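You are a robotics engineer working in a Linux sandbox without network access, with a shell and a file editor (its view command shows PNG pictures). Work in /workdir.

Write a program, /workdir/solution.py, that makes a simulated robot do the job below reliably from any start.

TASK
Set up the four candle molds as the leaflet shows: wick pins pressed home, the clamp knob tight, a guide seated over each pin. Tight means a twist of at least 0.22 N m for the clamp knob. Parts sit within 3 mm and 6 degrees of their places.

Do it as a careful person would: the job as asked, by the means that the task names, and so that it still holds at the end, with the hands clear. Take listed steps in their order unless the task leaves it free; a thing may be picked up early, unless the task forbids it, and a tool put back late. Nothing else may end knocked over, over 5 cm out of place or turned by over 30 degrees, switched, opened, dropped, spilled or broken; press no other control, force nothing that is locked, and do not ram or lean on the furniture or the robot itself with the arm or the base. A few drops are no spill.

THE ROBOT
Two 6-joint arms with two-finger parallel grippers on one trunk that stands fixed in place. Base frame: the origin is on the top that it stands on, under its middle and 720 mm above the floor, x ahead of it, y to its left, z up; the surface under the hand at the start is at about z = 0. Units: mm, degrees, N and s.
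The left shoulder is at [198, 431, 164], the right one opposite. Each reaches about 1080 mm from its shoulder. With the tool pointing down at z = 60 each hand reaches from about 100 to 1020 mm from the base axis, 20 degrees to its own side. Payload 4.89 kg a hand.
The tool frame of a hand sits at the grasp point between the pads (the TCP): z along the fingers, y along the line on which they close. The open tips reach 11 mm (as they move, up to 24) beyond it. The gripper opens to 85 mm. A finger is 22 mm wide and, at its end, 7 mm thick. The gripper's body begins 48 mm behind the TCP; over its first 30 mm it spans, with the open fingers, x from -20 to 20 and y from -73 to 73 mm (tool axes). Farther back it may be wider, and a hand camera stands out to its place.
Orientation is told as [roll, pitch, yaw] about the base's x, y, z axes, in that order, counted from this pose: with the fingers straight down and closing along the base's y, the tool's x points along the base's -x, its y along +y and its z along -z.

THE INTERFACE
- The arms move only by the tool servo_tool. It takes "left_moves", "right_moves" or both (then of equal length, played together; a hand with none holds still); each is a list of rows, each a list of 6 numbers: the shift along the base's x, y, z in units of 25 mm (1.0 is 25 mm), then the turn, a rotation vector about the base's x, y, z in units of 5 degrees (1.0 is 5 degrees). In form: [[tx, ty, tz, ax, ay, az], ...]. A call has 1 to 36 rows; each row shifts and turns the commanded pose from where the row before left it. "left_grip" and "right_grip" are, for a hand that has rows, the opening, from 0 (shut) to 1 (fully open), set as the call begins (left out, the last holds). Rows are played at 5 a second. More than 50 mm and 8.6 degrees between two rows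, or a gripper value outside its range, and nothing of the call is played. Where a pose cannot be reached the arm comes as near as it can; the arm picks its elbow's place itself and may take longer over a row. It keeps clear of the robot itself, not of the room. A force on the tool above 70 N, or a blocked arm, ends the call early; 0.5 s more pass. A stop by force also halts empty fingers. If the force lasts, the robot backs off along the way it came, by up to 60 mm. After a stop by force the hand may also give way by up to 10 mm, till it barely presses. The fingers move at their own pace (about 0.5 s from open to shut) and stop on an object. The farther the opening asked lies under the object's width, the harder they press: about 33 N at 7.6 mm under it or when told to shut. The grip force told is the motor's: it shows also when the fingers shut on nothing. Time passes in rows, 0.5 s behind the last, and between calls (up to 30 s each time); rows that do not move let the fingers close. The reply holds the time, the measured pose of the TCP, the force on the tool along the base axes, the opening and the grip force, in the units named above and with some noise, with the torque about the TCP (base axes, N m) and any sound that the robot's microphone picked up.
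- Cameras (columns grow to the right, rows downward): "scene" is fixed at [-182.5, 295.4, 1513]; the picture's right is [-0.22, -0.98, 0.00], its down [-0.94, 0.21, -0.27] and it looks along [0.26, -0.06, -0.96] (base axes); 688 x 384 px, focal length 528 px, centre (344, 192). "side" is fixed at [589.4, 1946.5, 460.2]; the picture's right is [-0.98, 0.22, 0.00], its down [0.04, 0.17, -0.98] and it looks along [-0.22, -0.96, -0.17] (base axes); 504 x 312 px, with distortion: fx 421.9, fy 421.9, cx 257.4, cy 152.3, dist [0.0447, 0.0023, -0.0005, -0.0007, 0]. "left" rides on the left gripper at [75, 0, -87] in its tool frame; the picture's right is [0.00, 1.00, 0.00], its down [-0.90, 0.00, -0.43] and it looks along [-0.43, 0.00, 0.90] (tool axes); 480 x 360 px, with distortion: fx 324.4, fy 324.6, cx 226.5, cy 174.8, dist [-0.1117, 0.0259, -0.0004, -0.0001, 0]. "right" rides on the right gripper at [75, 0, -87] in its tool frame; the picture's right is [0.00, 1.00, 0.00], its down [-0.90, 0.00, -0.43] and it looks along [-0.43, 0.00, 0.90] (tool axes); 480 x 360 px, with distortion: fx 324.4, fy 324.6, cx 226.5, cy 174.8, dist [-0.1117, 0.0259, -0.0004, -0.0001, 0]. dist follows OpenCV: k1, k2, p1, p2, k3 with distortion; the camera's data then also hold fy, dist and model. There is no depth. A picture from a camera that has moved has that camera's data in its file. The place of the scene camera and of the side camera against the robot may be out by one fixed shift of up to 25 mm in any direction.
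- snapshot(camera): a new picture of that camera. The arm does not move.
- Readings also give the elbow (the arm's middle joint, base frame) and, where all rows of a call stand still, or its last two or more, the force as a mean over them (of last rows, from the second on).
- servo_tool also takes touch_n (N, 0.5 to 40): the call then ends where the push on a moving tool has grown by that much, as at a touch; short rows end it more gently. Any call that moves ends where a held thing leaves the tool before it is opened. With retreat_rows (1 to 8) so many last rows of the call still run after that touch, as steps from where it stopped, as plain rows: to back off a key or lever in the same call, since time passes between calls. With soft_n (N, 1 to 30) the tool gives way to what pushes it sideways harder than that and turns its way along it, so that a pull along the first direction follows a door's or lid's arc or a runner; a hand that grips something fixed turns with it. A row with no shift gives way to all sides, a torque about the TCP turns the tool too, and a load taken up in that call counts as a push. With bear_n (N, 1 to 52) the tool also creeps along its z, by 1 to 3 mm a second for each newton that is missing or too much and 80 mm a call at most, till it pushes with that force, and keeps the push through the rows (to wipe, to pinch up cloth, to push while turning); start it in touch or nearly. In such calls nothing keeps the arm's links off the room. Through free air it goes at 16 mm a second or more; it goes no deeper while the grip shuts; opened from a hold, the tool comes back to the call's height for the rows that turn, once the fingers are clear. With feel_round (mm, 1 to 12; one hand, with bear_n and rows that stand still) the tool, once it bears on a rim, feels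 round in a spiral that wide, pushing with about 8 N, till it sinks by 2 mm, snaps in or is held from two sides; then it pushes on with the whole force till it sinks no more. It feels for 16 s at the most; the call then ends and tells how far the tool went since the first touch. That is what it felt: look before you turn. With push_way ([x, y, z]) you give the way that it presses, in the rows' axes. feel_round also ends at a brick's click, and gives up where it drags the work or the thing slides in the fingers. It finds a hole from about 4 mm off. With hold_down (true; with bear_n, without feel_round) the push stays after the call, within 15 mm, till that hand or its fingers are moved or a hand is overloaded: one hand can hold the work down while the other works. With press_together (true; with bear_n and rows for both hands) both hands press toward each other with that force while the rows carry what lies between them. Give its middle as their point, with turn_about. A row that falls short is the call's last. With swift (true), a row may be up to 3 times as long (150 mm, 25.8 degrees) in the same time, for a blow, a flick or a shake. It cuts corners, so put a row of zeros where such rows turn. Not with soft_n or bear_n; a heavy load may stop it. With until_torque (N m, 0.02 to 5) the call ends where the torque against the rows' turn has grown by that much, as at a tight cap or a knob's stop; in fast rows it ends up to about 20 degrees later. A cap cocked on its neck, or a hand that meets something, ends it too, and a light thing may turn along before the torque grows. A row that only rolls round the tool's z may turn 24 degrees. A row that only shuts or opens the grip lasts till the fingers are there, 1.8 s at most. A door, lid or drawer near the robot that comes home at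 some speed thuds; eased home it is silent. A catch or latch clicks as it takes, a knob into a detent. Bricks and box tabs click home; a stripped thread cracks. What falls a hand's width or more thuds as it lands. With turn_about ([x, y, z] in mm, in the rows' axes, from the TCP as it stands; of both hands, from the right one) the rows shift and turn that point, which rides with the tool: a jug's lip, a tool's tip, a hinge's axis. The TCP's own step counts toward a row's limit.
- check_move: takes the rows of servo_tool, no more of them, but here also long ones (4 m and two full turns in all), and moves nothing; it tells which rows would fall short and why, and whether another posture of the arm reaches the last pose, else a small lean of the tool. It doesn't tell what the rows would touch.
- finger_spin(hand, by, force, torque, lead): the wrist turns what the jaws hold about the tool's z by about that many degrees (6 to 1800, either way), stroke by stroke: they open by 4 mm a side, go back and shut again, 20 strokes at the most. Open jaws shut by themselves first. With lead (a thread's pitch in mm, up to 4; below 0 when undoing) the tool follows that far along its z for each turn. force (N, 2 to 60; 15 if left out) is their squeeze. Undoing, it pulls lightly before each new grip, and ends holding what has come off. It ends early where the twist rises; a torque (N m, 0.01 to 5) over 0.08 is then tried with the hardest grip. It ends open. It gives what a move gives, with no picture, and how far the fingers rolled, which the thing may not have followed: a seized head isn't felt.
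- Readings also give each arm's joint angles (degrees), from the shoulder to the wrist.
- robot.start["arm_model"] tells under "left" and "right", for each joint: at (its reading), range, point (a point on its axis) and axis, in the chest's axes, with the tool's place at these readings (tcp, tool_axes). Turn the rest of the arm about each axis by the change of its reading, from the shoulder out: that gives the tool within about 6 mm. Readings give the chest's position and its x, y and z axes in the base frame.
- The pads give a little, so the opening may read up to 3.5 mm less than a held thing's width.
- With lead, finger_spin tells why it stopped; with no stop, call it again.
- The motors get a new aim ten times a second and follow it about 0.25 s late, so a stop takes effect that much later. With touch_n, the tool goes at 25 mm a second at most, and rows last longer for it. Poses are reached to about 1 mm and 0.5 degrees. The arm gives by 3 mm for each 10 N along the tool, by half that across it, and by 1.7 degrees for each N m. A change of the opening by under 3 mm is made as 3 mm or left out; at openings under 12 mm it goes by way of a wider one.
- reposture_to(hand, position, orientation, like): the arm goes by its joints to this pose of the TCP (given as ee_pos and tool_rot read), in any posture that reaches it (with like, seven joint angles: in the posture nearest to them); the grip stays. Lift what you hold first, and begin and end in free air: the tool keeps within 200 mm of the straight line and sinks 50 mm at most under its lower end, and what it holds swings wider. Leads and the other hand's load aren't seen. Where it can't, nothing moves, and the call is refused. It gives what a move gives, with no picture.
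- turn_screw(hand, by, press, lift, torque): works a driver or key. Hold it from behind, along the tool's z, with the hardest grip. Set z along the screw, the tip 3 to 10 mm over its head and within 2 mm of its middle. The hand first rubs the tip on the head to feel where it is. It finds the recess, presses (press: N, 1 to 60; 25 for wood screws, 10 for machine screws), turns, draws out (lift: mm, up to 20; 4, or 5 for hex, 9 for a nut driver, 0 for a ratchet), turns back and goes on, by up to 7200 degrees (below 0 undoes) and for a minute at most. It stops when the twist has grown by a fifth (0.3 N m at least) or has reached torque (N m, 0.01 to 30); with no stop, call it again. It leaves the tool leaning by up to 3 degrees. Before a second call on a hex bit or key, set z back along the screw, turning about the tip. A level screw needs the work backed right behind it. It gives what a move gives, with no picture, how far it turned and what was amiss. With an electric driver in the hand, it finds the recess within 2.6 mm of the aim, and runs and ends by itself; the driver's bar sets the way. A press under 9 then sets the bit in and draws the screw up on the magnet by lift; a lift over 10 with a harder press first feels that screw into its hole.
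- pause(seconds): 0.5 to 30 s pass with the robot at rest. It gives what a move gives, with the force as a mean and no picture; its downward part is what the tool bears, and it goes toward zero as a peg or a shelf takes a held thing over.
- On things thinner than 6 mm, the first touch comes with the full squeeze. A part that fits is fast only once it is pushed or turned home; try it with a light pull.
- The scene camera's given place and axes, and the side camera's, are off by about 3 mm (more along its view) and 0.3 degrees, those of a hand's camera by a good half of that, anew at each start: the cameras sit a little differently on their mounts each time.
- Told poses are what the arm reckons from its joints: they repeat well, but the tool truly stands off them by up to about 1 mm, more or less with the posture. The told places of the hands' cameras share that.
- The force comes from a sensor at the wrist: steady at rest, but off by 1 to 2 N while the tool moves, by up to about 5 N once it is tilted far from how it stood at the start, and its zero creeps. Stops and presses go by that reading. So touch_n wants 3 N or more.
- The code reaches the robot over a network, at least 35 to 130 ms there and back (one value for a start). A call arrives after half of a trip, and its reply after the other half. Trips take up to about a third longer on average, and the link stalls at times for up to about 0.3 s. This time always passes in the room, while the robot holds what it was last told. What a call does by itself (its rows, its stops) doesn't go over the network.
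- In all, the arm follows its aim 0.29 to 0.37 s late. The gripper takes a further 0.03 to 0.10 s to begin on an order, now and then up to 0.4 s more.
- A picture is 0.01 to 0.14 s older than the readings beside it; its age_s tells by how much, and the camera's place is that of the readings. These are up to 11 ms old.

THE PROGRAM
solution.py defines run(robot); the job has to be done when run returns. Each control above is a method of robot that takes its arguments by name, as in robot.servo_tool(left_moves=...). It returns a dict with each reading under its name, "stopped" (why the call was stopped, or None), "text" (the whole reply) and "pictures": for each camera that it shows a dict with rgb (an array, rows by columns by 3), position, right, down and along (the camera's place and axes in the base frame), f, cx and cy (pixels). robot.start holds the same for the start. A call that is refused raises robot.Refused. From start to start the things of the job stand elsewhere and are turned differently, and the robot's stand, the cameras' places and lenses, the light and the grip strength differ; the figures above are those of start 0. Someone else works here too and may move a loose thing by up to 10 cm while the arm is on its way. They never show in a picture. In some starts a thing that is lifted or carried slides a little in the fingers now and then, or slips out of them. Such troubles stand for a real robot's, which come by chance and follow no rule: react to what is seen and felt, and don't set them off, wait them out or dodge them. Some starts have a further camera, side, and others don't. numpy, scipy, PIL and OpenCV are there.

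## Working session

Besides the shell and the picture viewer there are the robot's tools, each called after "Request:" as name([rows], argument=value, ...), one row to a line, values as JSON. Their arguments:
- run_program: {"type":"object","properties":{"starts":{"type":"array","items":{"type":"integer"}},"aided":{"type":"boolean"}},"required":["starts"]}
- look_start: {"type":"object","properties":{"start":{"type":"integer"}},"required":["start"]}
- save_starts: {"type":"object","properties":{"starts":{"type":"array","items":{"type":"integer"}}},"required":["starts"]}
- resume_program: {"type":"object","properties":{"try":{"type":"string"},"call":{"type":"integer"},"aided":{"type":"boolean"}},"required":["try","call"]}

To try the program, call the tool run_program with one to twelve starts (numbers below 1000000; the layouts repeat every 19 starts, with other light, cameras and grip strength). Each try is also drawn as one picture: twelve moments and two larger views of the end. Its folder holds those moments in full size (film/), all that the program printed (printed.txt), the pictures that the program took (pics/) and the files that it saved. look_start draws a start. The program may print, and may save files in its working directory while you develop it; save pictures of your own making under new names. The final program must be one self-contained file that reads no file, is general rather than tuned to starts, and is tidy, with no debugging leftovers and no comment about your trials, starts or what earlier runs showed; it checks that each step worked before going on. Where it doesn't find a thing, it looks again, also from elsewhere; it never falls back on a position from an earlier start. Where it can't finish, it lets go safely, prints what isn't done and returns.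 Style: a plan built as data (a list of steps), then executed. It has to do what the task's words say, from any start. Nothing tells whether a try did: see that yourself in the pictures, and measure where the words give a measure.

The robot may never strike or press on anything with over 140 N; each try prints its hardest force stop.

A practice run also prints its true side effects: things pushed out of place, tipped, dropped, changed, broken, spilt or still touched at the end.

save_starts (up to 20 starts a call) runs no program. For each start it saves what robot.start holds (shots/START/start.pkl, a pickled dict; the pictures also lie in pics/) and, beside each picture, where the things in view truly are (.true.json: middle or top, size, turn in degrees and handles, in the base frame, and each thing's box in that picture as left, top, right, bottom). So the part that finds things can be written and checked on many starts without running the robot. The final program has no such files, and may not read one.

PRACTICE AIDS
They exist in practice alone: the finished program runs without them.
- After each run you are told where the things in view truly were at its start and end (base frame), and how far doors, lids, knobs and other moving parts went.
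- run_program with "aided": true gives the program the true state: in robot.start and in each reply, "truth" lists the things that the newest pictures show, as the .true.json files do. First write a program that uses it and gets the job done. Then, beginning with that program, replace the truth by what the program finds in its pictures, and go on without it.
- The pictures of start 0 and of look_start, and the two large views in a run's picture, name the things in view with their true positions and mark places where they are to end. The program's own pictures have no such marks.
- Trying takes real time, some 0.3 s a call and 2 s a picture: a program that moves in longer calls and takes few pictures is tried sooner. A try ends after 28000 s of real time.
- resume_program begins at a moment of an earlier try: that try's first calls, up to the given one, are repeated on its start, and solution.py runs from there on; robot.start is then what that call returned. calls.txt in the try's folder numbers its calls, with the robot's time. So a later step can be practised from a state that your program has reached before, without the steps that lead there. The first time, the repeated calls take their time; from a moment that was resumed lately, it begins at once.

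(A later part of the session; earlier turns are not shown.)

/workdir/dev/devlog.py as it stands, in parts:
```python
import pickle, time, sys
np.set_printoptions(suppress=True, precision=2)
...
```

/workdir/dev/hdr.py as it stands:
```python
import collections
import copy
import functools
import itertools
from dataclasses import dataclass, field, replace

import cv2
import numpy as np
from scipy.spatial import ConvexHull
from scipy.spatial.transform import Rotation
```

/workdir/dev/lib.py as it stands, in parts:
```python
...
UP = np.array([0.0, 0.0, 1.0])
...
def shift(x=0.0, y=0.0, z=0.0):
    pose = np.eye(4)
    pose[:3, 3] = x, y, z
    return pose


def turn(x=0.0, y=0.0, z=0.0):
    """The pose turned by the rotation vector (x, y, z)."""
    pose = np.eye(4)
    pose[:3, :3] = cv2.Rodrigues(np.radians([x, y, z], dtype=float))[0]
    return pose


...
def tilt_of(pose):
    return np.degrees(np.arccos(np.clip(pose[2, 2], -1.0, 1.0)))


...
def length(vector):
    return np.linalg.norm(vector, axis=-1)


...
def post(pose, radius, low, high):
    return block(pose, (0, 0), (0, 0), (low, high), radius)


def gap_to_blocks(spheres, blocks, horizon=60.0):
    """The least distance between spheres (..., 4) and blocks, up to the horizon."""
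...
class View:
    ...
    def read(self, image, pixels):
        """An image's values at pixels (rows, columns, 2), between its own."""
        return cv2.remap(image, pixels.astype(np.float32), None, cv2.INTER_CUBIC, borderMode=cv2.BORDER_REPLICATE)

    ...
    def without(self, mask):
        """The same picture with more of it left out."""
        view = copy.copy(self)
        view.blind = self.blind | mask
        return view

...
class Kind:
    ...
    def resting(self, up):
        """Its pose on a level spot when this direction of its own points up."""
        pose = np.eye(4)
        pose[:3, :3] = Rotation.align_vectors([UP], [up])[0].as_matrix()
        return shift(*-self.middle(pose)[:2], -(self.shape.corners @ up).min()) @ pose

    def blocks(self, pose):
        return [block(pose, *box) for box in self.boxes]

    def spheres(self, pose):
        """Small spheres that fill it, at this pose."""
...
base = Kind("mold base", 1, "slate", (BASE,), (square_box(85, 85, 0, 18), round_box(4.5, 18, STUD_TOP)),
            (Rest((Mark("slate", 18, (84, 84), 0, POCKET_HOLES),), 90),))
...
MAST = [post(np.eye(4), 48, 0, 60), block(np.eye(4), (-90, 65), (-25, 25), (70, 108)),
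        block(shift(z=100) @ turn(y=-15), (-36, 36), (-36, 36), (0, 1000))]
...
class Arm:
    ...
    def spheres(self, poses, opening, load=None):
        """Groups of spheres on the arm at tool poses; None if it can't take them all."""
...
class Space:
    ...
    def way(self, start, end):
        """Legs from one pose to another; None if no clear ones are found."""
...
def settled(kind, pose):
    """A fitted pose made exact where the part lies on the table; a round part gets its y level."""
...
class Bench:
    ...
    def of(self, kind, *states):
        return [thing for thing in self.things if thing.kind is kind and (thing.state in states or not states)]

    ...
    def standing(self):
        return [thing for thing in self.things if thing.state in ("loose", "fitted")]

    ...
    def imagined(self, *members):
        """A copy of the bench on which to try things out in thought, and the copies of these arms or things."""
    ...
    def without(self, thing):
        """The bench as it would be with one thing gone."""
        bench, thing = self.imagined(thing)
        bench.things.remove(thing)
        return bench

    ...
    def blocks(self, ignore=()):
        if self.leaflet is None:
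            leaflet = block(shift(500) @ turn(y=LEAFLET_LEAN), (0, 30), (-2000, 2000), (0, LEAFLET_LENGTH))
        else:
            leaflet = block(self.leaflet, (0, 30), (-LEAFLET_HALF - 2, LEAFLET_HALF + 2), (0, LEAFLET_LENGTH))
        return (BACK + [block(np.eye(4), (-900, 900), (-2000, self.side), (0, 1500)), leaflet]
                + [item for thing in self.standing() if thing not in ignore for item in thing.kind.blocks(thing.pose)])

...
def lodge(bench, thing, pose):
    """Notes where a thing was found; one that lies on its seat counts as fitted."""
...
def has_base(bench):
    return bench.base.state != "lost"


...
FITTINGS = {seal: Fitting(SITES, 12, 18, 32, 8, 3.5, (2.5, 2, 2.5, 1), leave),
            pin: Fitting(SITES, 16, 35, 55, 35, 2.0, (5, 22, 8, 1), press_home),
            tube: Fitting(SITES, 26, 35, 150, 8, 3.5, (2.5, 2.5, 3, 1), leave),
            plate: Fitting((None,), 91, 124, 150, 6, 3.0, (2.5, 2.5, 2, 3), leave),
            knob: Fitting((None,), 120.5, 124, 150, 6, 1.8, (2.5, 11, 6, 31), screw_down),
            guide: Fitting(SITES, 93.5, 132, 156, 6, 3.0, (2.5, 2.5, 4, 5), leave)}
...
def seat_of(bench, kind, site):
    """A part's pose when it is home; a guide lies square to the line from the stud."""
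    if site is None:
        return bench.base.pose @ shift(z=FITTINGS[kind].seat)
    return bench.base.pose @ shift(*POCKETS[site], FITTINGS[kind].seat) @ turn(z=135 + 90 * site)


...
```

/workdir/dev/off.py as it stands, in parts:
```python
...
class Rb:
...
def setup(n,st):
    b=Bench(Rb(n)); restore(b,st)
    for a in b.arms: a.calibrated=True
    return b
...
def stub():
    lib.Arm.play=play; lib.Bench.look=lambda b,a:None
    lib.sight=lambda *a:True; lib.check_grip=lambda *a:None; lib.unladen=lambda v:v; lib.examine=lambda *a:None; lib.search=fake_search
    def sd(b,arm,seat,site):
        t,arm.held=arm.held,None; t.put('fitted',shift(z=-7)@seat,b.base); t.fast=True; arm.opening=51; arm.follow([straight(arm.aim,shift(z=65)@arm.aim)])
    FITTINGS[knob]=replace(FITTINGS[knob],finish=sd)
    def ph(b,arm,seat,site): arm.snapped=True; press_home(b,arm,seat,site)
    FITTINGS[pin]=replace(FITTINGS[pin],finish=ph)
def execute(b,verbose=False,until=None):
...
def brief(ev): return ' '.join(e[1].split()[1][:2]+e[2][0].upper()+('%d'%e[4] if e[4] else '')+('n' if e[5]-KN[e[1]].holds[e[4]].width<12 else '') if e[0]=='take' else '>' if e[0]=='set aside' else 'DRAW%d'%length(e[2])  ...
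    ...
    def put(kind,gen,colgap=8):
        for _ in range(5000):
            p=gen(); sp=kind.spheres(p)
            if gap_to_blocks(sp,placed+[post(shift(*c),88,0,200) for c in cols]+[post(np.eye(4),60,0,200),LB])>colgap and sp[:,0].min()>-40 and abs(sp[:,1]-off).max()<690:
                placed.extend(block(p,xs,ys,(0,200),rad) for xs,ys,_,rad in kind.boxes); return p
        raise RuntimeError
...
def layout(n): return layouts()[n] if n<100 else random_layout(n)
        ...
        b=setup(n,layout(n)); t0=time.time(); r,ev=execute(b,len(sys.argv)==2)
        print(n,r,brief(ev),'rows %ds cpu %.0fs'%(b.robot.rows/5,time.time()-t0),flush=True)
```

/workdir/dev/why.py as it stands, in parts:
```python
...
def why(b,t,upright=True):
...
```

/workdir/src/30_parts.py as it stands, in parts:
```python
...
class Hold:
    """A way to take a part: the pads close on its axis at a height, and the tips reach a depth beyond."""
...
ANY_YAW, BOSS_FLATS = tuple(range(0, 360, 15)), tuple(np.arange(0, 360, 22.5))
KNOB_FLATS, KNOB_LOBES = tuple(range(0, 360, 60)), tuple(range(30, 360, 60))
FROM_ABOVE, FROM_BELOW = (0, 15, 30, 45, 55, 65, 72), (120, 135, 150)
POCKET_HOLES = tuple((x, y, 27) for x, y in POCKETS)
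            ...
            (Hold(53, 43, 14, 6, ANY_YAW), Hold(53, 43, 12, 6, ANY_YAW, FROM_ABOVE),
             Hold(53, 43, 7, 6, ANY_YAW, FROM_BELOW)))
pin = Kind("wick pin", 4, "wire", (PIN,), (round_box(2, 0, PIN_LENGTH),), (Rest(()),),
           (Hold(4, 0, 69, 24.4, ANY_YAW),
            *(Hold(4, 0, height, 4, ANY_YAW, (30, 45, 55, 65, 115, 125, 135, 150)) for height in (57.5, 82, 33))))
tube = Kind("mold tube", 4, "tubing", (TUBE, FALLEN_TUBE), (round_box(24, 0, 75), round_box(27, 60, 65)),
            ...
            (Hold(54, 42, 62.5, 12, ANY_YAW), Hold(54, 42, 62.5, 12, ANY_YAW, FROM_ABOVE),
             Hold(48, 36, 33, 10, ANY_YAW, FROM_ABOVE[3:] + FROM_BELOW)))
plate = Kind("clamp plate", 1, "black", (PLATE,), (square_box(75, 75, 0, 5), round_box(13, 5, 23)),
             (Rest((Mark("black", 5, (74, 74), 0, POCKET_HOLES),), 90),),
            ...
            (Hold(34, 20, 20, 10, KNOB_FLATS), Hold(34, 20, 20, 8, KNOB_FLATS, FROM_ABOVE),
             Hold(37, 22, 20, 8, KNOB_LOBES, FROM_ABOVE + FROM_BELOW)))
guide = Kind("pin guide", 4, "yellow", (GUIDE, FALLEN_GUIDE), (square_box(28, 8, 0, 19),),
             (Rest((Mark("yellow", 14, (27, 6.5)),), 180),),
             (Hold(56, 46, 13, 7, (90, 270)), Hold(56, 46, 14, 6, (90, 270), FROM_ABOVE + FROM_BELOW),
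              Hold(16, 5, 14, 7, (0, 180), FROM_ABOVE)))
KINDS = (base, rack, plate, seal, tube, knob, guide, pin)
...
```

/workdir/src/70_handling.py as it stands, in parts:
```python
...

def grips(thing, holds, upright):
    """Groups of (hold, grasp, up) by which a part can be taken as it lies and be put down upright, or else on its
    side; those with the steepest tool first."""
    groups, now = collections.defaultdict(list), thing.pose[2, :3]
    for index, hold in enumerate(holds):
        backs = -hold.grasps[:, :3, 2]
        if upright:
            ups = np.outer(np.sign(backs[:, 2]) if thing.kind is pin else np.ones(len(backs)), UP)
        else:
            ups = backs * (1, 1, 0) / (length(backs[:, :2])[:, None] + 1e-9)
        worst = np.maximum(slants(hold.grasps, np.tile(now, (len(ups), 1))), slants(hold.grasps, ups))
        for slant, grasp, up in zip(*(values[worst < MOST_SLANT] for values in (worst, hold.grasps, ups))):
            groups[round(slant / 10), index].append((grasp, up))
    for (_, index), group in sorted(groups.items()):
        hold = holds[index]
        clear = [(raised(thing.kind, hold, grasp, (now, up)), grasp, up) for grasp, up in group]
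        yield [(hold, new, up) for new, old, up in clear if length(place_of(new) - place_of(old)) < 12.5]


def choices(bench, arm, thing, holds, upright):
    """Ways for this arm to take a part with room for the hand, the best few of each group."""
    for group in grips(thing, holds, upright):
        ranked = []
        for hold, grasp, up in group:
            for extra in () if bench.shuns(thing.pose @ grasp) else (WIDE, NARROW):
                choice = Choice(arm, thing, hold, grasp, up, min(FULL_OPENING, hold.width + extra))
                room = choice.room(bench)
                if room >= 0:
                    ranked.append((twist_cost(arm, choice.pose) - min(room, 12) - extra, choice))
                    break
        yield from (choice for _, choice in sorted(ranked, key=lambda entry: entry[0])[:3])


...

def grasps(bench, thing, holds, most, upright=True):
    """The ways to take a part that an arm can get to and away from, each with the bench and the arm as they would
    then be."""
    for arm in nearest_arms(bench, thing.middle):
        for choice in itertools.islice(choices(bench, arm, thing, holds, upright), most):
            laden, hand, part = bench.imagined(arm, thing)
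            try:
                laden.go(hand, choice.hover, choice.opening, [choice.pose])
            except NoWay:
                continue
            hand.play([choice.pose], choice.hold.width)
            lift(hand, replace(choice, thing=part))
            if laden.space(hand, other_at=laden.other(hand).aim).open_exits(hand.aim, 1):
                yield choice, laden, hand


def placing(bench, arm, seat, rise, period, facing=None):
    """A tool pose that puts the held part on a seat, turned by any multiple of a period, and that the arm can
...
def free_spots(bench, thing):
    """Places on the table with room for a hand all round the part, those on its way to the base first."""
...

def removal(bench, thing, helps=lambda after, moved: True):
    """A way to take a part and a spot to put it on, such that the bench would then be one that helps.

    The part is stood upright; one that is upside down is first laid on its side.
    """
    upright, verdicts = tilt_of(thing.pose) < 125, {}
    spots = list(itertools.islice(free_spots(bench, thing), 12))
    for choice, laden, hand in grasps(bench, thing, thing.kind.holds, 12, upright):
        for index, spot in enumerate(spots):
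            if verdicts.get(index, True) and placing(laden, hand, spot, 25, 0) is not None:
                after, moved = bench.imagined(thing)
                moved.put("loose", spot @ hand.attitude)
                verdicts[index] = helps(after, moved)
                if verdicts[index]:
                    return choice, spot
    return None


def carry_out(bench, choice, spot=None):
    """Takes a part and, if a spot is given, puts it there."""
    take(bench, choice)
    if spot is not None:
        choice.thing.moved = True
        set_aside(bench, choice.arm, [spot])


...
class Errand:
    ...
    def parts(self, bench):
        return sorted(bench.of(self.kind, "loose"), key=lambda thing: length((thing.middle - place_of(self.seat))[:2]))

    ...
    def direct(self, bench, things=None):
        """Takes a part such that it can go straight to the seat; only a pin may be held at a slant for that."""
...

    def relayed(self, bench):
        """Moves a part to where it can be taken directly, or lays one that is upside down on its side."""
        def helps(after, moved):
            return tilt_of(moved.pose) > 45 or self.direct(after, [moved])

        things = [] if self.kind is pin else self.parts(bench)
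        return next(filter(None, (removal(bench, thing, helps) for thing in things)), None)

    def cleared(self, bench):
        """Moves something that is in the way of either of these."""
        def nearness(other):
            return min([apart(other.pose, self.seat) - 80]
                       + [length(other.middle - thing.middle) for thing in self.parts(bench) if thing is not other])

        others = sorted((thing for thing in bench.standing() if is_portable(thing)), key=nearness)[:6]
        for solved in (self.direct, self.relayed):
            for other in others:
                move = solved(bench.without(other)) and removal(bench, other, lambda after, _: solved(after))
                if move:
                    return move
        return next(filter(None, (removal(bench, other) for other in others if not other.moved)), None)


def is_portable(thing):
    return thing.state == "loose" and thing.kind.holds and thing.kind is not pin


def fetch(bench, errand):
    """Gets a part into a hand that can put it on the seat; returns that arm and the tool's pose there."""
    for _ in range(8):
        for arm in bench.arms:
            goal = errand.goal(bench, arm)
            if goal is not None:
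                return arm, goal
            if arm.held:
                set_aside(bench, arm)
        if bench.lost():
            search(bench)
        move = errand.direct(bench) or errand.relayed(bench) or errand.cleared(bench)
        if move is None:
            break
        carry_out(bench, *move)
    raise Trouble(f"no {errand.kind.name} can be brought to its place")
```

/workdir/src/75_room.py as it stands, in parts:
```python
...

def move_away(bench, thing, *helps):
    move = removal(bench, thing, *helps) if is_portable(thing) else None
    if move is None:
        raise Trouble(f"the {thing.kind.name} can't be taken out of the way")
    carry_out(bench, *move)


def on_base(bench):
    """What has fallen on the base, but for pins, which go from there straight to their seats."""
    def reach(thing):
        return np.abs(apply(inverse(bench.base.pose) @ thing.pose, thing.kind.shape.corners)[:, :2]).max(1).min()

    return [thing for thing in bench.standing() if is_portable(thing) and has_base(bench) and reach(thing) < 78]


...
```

```bash
cd /workdir; cat > dev/fall.py <<'E'
# planner test: one part of a kind lies in an odd way somewhere between its place and the base
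from off import *
import why as W
UPS={seal:[(0,0,-1),(1,0,0)],pin:[(1,0,0)],tube:[(0,0,-1),(1,0,0.05)],knob:[(0,0,-1),(0,1,0)],guide:[(0,0,-1),(0,1,0),(0,1,-.17)]}
def case(seed,verbose=False):
    r=np.random.default_rng(seed); n=[0,1,2,3,5,6,7,8,9,14][seed%10]; kind=list(UPS)[seed//10%5]
    b=setup(n,layout(n))
    # put the earlier kinds on their seats
    for k in (seal,pin,tube,plate,knob):
        if k is kind: break
        for t,site in zip(b.of(k),FITTINGS[k].sites): t.put('fitted',seat_of(b,k,site),b.base,site); t.fast=True
    t=b.of(kind)[r.integers(kind.count)]; a=t.middle; up=np.array(UPS[kind][r.integers(len(UPS[kind]))],float); up/=length(up)
    for _ in range(1000):
        p=a+r.uniform()*(b.base.middle-a)+r.normal(0,50,3); pose=shift(*p[:2])@turn(z=r.uniform(0,360))@kind.resting(up)
        if gap_to_blocks(kind.spheres(pose),b.blocks([t])+MAST+[post(shift(60,y),80,0,200) for y in (420,-420)])>1: break
    lodge(b,t,settled(kind,pose)); t0=time.time()
    res,ev=execute(b,verbose,lambda s:s.action in (fit_part,review) and (not s.arguments or s.arguments[0] is not kind))
    print(seed,n,kind.name,up.round(1),p[:2].round(),res,brief(ev),'cpu %.0f'%(time.time()-t0),flush=True)
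    if res!='ok':
        for t in b.of(kind,'loose'): W.why(b,t,tilt_of(t.pose)<125 or kind is pin)
stub()
a=[int(x) for x in sys.argv[1:]]
for s in (range(*a) if len(a)>1 else a): case(s,len(a)==1)
E
cd dev; export OMP_NUM_THREADS=1; (timeout 560 python3 fall.py 0 50 2 > /tmp/o1.txt 2>&1 & timeout 560 python3 fall.py 1 50 2 > /tmp/o2.txt 2>&1; wait); cat /tmp/o1.txt /tmp/o2.txt | cut -c1-250
```

```text
/workdir/dev/fall.py:16: UserWarning: Gimbal lock detected. Setting third angle to zero since it is not possible to uniquely determine all angles.
  lodge(b,t,settled(kind,pose)); t0=time.time()
  found rubber seal (260.9 346.6 27.0 | -31.4 -90.0 0.0) 90
0 0 rubber seal [1. 0. 0.] [251. 353.] FAIL seat rubber seal 4: no rubber seal can be brought to its place seR seL seL1 > seL tuL > guL > tuL > guL2 > knL > cpu 21
/workdir/dev/fall.py:20: UserWarning: Gimbal lock detected. Setting third angle to zero since it is not possible to uniquely determine all angles.
  for t in b.of(kind,'loose'): W.why(b,t,tilt_of(t.pose)<125 or kind is pin)
/workdir/dev/off.py:28: UserWarning: Gimbal lock detected. Setting third angle to zero since it is not possible to uniquely determine all angles.
  for t in b.lost(): lodge(b,t,settled(t.kind,shift(z=0 if t.kind is pin and tilt_of(t.pose)<10 else -apply(t.pose,t.kind.shape.corners)[:,2].min())@t.pose))
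rubber seal (260.9 346.6 27.0 | -31.4 -90.0 0.0) near [('mold base', array([282., 200.])), ('mold tube', array([163., 506.])), ('mold tube', array([420., 360.]))] leaflet (560.0 200.0 0.0 | 0.0 27.7 0.0)
  left {'axis': 16, 'joints': 1}
  right {'mast+other': 10, 'joints': 6, 'other': 1}
2 2 rubber seal [ 0.  0. -1.] [273. 349.] ok seL seR seL seL2 > seL1 > seL cpu 6
4 5 rubber seal [1. 0. 0.] [357. 417.] ok seL seL1 > seL seL1 > seL tuL > seL1 > seL cpu 28
6 7 rubber seal [1. 0. 0.] [245. 352.] ok DRAW32 seL seR seL1 > seL seL1 > seL cpu 10
8 9 rubber seal [ 0.  0. -1.] [360. 435.] ok seL seL seL2 > seL1 > seL tuL > seL1 > seL cpu 37
10 0 wick pin [1. 0. 0.] [244.  63.] ok piL1 piL piR piR piR cpu 4
12 2 wick pin [1. 0. 0.] [200.  28.] ok piL1 piL piR piR piR cpu 4
14 5 wick pin [1. 0. 0.] [ 212. -111.] ok piR1n piL piL piL piR cpu 4
16 7 wick pin [1. 0. 0.] [224. 112.] ok piL1n piL piL piL piR cpu 25
18 9 wick pin [1. 0. 0.] [299.  74.] ok piL1 piL piL piR piR cpu 3
20 0 mold tube [ 0.  0. -1.] [438. 265.] ok tuL tuL tuL2 > tuL1 > tuL tuL1 > tuL cpu 9
/workdir/dev/lib.py:2059: UserWarning: Gimbal lock detected. Setting third angle to zero since it is not possible to uniquely determine all angles.
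  set_aside(bench, choice.arm, [spot])
22 2 mold tube [ 0.  0. -1.] [436. 551.] ok tuL tuL1 > tuL tuL1 > tuL tuL2 > tuL1 > tuL cpu 11
/workdir/dev/fall.py:16: UserWarning: Gimbal lock detected. Setting third angle to zero since it is not possible to uniquely determine all angles.
  lodge(b,t,settled(kind,pose)); t0=time.time()
  found rubber seal (393.3 121.2 27.0 | 163.3 -90.0 0.0) 90
1 1 rubber seal [1. 0. 0.] [404. 118.] ok seL seR seL1 > seL seL1 > seL cpu 7
/workdir/dev/off.py:28: UserWarning: Gimbal lock detected. Setting third angle to zero since it is not possible to uniquely determine all angles.
  for t in b.lost(): lodge(b,t,settled(t.kind,shift(z=0 if t.kind is pin and tilt_of(t.pose)<10 else -apply(t.pose,t.kind.shape.corners)[:,2].min())@t.pose))
3 3 rubber seal [ 0.  0. -1.] [123. 159.] ok seL seR seL seL2 > seR1 > seR cpu 8
5 6 rubber seal [1. 0. 0.] [274. 478.] ok seR seR seL1 > seL tuL > seL1 > seL cpu 10
7 8 rubber seal [1. 0. 0.] [248.  16.] ok seL seL1 > seL seL1 > seL seL1 > seL cpu 10
9 14 rubber seal [1. 0. 0.] [415. 563.] ok seL seR seL seL1 > seL cpu 5
11 1 wick pin [1. 0. 0.] [ 368. -170.] ok piR1 piL piR piR piR cpu 4
13 3 wick pin [1. 0. 0.] [271. -13.] ok piR1 piL piR piR piR cpu 3
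15 6 wick pin [1. 0. 0.] [125. 102.] ok piL2 piL piR piR piR cpu 3
17 8 wick pin [1. 0. 0.] [ 203. -137.] ok piR1 piL piL piR piR1 piL cpu 6
19 14 wick pin [1. 0. 0.] [175. -74.] ok piR1n piL piR piR piR cpu 3
21 1 mold tube [1. 0. 0.] [177. 114.] ok tuL tuL tuL tuL1 > tuL cpu 4
23 3 mold tube [1. 0. 0.] [291. 271.] ok tuL tuL tuL tuL2 > tuL cpu 5
25 6 mold tube [ 0.  0. -1.] [247. 304.] ok tuL tuL tuL2 > tuL1 > tuL tuL1 > tuL cpu 8
27 8 mold tube [1. 0. 0.] [371. 248.] ok tuL tuL tuL tuL1 > tuL cpu 4
29 14 mold tube [ 0.  0. -1.] [278. 159.] ok tuL tuR tuL tuL2 > tuL2 > tuL cpu 6
31 1 clamp knob [0. 1. 0.] [229. -85.] FAIL put on the clamp knob: no clamp knob can be brought to its place guR > guR1 > guR > guR > cpu 8
clamp knob (226.1 -72.7 16.8 | 90.0 0.0 14.3) near [('mold base', array([392., -39.])), ('pin rack', array([ 217., -190.])), ('pin guide', array([ 330., -225.])), ('pin guide', array([150., -60.]))] leaflet (560.5 -2.9 0.0 | -0.0 36.0 -0.2)
  left {'hand': 7}
  right {'hand+self': 2, 'joints': 3, 'hand': 2}
33 3 clamp knob [0. 1. 0.] [392.  57.] ok knL2 > knL cpu 3
35 6 clamp knob [ 0.  0. -1.] [419. 159.] ok knL2 > knL2 > knL cpu 3
37 8 clamp knob [ 0.  0. -1.] [ 457. -110.] ok knR2 > knR2 > knR cpu 3
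39 14 clamp knob [0. 1. 0.] [ 360. -168.] ok knR2 > knR cpu 2
41 1 pin guide [ 0.   1.  -0.2] [ 434. -242.] FAIL seat pin guide 4: no pin guide can be brought to its place guR guL guR guR1 > cpu 34
pin guide (345.0 -240.0 0.0 | 0.0 0.0 -135.0) near [('pin rack', array([ 217., -190.]))] leaflet (560.5 -2.9 0.0 | -0.0 36.0 -0.2)
  left {'noway': 21, 'joints': 13, 'limbs': 1, 'other': 2, 'hand': 2, 'mast+other': 1, 'hand+limbs': 2, 'hand+mast+other': 1, 'table+hand+limbs': 2, 'table+mast+other': 1}
  right {'noway': 25, 'joints': 4, 'axis': 6, 'hand': 3, 'hand+limbs': 3, 'limbs': 2, 'table+hand': 1, 'table': 1, 'table+hand+limbs': 1}
43 3 pin guide [0. 1. 0.] [390. 106.] ok guR guR guR guL1 > guL cpu 4
45 6 pin guide [0. 1. 0.] [396. -36.] ok guL guL2 > guL guL2 > guL guR1 > guL cpu 6
47 8 pin guide [ 0.   1.  -0.2] [ 271. -150.] FAIL seat pin guide 4: no pin guide can be brought to its place guR guR guR cpu 2
pin guide (262.3 -154.0 11.1 | 99.6 0.0 115.5) near [('mold base', array([362.,   0.])), ('pin rack', array([ 161., -182.]))] leaflet (520.0 60.0 0.0 | 0.0 27.7 0.0)
  left {'hand+limbs': 4, 'hand': 2, 'table+hand+limbs': 1}
  right {'hand+limbs': 3, 'joints': 4}
49 14 pin guide [0. 1. 0.] [ 412. -216.] ok guR guR guR1 > guR guR1 > guR cpu 7
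```

```bash
cd /workdir; python3 - <<'E'
def rep(a,b):
    global s
    assert s.count(a)==1,(a,s.count(a))
    s=s.replace(a,b)
p='/workdir/src/70_handling.py'; s=open(p).read()
rep('''def grips(thing, holds, upright):
    """Groups of (hold, grasp, up) by which a part can be taken as it lies and be put down upright, or else on its
    side; those with the steepest tool first."""''','''def grips(thing, holds, tilt):
    """Groups of (hold, grasp, up) by which a part can be taken as it lies and be put down at a tilt of 0, 90 or
    180 degrees; those with the steepest tool first."""''')
rep('''        if upright:
            ups = np.outer(np.sign(backs[:, 2]) if thing.kind is pin else np.ones(len(backs)), UP)
        else:
            ups = backs * (1, 1, 0) / (length(backs[:, :2])[:, None] + 1e-9)
''','''        if tilt == 90:
            ups = backs * (1, 1, 0) / (length(backs[:, :2])[:, None] + 1e-9)
        else:
            ups = np.outer(np.sign(backs[:, 2]) if thing.kind is pin else np.full(len(backs), 1 - tilt / 90), UP)
''')
rep('def choices(bench, arm, thing, holds, upright):','def choices(bench, arm, thing, holds, tilt):')
rep('grips(thing, holds, upright):\n        ranked','grips(thing, holds, tilt):\n        ranked')
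rep('most, upright=True):','most, tilt=0):')
rep('choices(bench, arm, thing, holds, upright), most)','choices(bench, arm, thing, holds, tilt), most)')
a=s.index('def removal('); b=s.index('def carry_out')
s=s[:a]+'''def removal(bench, thing, helps=lambda after, moved: True, righting=True):
    """A way to take a part and a spot to put it on, such that the bench would then be one that helps.

    Righting, a part on its side is stood up, and one that is upside down is laid on its side.
    """
    tilt, refusals = 90 * max(0, round(tilt_of(thing.pose) / 90) - righting), collections.Counter()
    spots = list(itertools.islice(free_spots(bench, thing), 12))
    for choice, laden, hand in grasps(bench, thing, thing.kind.holds, 12, tilt):
        for index, spot in enumerate(spots):
            goal = placing(laden, hand, spot, 25, 0) if refusals[hand.name, index] < 3 else None
            refusals[hand.name, index] += 1
            if goal is not None:
                after, moved = bench.imagined(thing)
                moved.put("loose", settled(thing.kind, goal @ hand.grip))
                if helps(after, moved):
                    return choice, spot
                refusals.update({(arm.name, index): 3 for arm in bench.arms})
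    return None


'''+s[b:]
a=s.index('    def relayed(self'); b=s.index('    def cleared(')
s=s[:a]+'''    def relayed(self, bench, things=None):
        """Stands a part where it can be taken directly, or lays one that is upside down on its side."""
        def helps(after, moved):
            return tilt_of(moved.pose) > 45 or self.direct(after, [moved])

        things = [] if self.kind is pin else things or self.parts(bench)
        return next(filter(None, (removal(bench, thing, helps) for thing in things)), None)

    def shifted(self, bench):
        """Moves a fallen part, as it lies, to where one of those two will do."""
        def helps(after, moved):
            return self.direct(after, [moved]) or self.relayed(after, [moved])

        fallen = [thing for thing in self.parts(bench) if tilt_of(thing.pose) > 45]
        return next(filter(None, (removal(bench, thing, helps, righting=False) for thing in fallen)), None)

'''+s[b:]
rep('"""Moves something that is in the way of either of these."""','"""Moves something else that is in the way."""')
rep('''        for solved in (self.direct, self.relayed):
            for other in others:
                move = solved(bench.without(other)) and removal(bench, other, lambda after, _: solved(after))
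''','''        for solved in (self.direct, self.relayed, self.shifted):
            for other in others:
                move = solved(bench.without(other)) and removal(bench, other, lambda after, _: solved(after), False)
''')
rep('(removal(bench, other) for other','(removal(bench, other, righting=False) for other')
rep('''    return thing.state == "loose" and thing.kind.holds and thing.kind is not pin''','''    return thing.state == "loose" and thing.carrier is None and bool(thing.kind.holds)''')
rep('errand.relayed(bench) or errand.cleared(bench)','errand.relayed(bench) or errand.shifted(bench) or errand.cleared(bench)')
open(p,'w').write(s)
p='/workdir/src/75_room.py'; s=open(p).read()
rep('''def move_away(bench, thing, *helps):
    move = removal(bench, thing, *helps) if is_portable(thing) else None
''','''def move_away(bench, thing, helps=lambda after, moved: True):
    move = None
    for righting in (thing.kind is not pin, False) if is_portable(thing) else ():
        move = move or removal(bench, thing, helps, righting)
''')
rep('''if is_portable(thing) and has_base(bench) and reach(thing) < 78]''','''
            if is_portable(thing) and thing.kind is not pin and has_base(bench) and reach(thing) < 78]''')
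s=s.replace("bench.standing() \n","bench.standing()\n")
open(p,'w').write(s)
p='/workdir/src/30_parts.py'; s=open(p).read()
rep('FROM_ABOVE, FROM_BELOW = (0, 15, 30, 45, 55, 65, 72), (120, 135, 150)','FROM_ABOVE, FROM_ASIDE, FROM_BELOW = (0, 15, 30, 45, 55, 65, 72), (45, 55, 65, 75, 90, 105), (120, 135, 150, 165, 180)')
rep('Hold(53, 43, 7, 6, ANY_YAW, FROM_BELOW)','Hold(53, 43, 7, 6, ANY_YAW, FROM_ASIDE[3:] + FROM_BELOW)')
rep('(30, 45, 55, 65, 115, 125, 135, 150)','(30, *FROM_ASIDE, 115, 125, 135, 150)')
rep('FROM_ABOVE[3:] + FROM_BELOW)))\nplate','FROM_ASIDE + FROM_BELOW[:3]), Hold(48, 36, 12, 12, ANY_YAW, FROM_BELOW[3:])))\nplate')
rep('KNOB_LOBES, FROM_ABOVE + FROM_BELOW)','KNOB_LOBES, FROM_ABOVE + FROM_ASIDE + FROM_BELOW)')
rep('(90, 270), FROM_ABOVE + FROM_BELOW)','(90, 270), FROM_ABOVE + FROM_ASIDE + FROM_BELOW)')
rep('(0, 180), FROM_ABOVE)))','(0, 180), FROM_ABOVE + FROM_BELOW[3:])))')
open(p,'w').write(s)
p='/workdir/dev/why.py'; s=open(p).read()
s=s.replace('upright=True','upright=0'); open(p,'w').write(s)
p='/workdir/dev/fall.py'; s=open(p).read()
s=s.replace('tilt_of(t.pose)<125 or kind is pin','90*round(tilt_of(t.pose)/90)').replace("    lodge(b,t,settled","    lib.log=lambda *a,**k:None; lodge(b,t,settled"); open(p,'w').write(s)
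p='/workdir/dev/devlog.py'; s=open(p).read()
s=s.replace("import pickle, time, sys","import pickle, time, sys, warnings\nwarnings.filterwarnings('ignore', message='Gimbal')"); open(p,'w').write(s)
E
dev/build.sh; cd dev; export OMP_NUM_THREADS=1; (for s in 0 31 47; do timeout 150 python3 fall.py $s $((s+1)); done > /tmp/o1.txt 2>&1 & timeout 200 python3 fall.py 24 > /tmp/o2.txt 2>&1; wait); cat /tmp/o1.txt; grep -v "lowered\|closed" /tmp/o2.txt | cut -c1-250 | tail; timeout 100 python3 fall.py 41 | grep -v "lowered\|closed" | tail -8 | cut -c1-250
```

```text
0 0 rubber seal [1. 0. 0.] [251. 353.] ok seR seL seL1 > seL seL2n > seL1 > seL cpu 9
31 1 clamp knob [0. 1. 0.] [229. -85.] FAIL put on the clamp knob: no clamp knob can be brought to its place guR > guR1 > guR > guR > cpu 14
clamp knob (226.1 -72.7 16.8 | 90.0 0.0 14.3) near [('mold base', array([392., -39.])), ('pin rack', array([ 217., -190.])), ('pin guide', array([ 330., -225.])), ('pin guide', array([150., -60.]))] leaflet (560.5 -2.9 0.0 | -0.0 36.0 -0.2)
  left {'hand': 23, 'ok': 1}
  right {'hand': 16, 'hand+self': 2, 'joints': 5, 'ok': 1}
47 8 pin guide [ 0.   1.  -0.2] [ 271. -150.] ok guR guR guR guR1 > guR1 > guR cpu 5
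take pin guide right (444.5 -233.8 24.2 | 0.0 -34.6 -143.3) 1 80.0 [0. 0. 1.] 132.6
set aside (345.0 -240.0 0.0 | 0.0 0.0 -135.0) (356.9 -251.9 20.3 | -0.0 65.0 -45.0)
  put at (345.0 -240.0 -5.0 | 0.0 0.0 -135.0)
  found pin guide (345.0 -240.0 0.0 | 0.0 0.0 -135.0) 0
41 1 pin guide [ 0.   1.  -0.2] [ 434. -242.] FAIL seat pin guide 4: no pin guide can be brought to its place guR guL guR guR1 > cpu 30
pin guide (345.0 -240.0 0.0 | 0.0 0.0 -135.0) near [('pin rack', array([ 217., -190.]))] leaflet (560.5 -2.9 0.0 | -0.0 36.0 -0.2)
  left {'noway': 21, 'joints': 13, 'limbs': 1, 'other': 2, 'hand': 2, 'mast+other': 1, 'hand+limbs': 2, 'hand+mast+other': 1, 'table+hand+limbs': 2, 'table+mast+other': 1}
  right {'noway': 25, 'joints': 4, 'axis': 6, 'hand': 3, 'hand+limbs': 3, 'limbs': 2, 'table+hand': 1, 'table': 1, 'table+hand+limbs': 1}
```

```bash
cd /workdir; ls; wc -l src/*; cat dev/build.sh
```

```text
dev
pics
runs
shots
solution.py
src
src_ctx5
start0
   164 src/00_geometry.py
   115 src/10_kinematics.py
   363 src/20_vision.py
   212 src/30_parts.py
   222 src/40_arms.py
   114 src/50_finding.py
   103 src/55_locating.py
   179 src/60_bench.py
   280 src/65_search.py
   341 src/70_handling.py
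    78 src/75_room.py
   163 src/80_fitting.py
    71 src/90_plan.py
  2405 total
#!/bin/bash
# usage: build.sh [final] [extra files...]
cd /workdir
python3 - "$@" <<'PY'
import sys,glob
parts=[open(f).read().strip('\n') for f in sorted(glob.glob('src/*.py'))]
head=open('dev/hdr.py').read().strip('\n')
body='\n\n\n'.join(parts)+'\n'
lib=head+'\n\n\n'+open('dev/devlog.py').read()+'\n\n'+body
open('dev/lib.py','w').write(lib)
if sys.argv[1:]==['final']:
    open('solution.py','w').write(head+'\n\n\n'+''.join(l for l in body.splitlines(True) if not l.rstrip().endswith('#dev')))
else:
    open('solution.py','w').write(lib+''.join('\n\n'+open(f).read() for f in sys.argv[1:]))
PY
```

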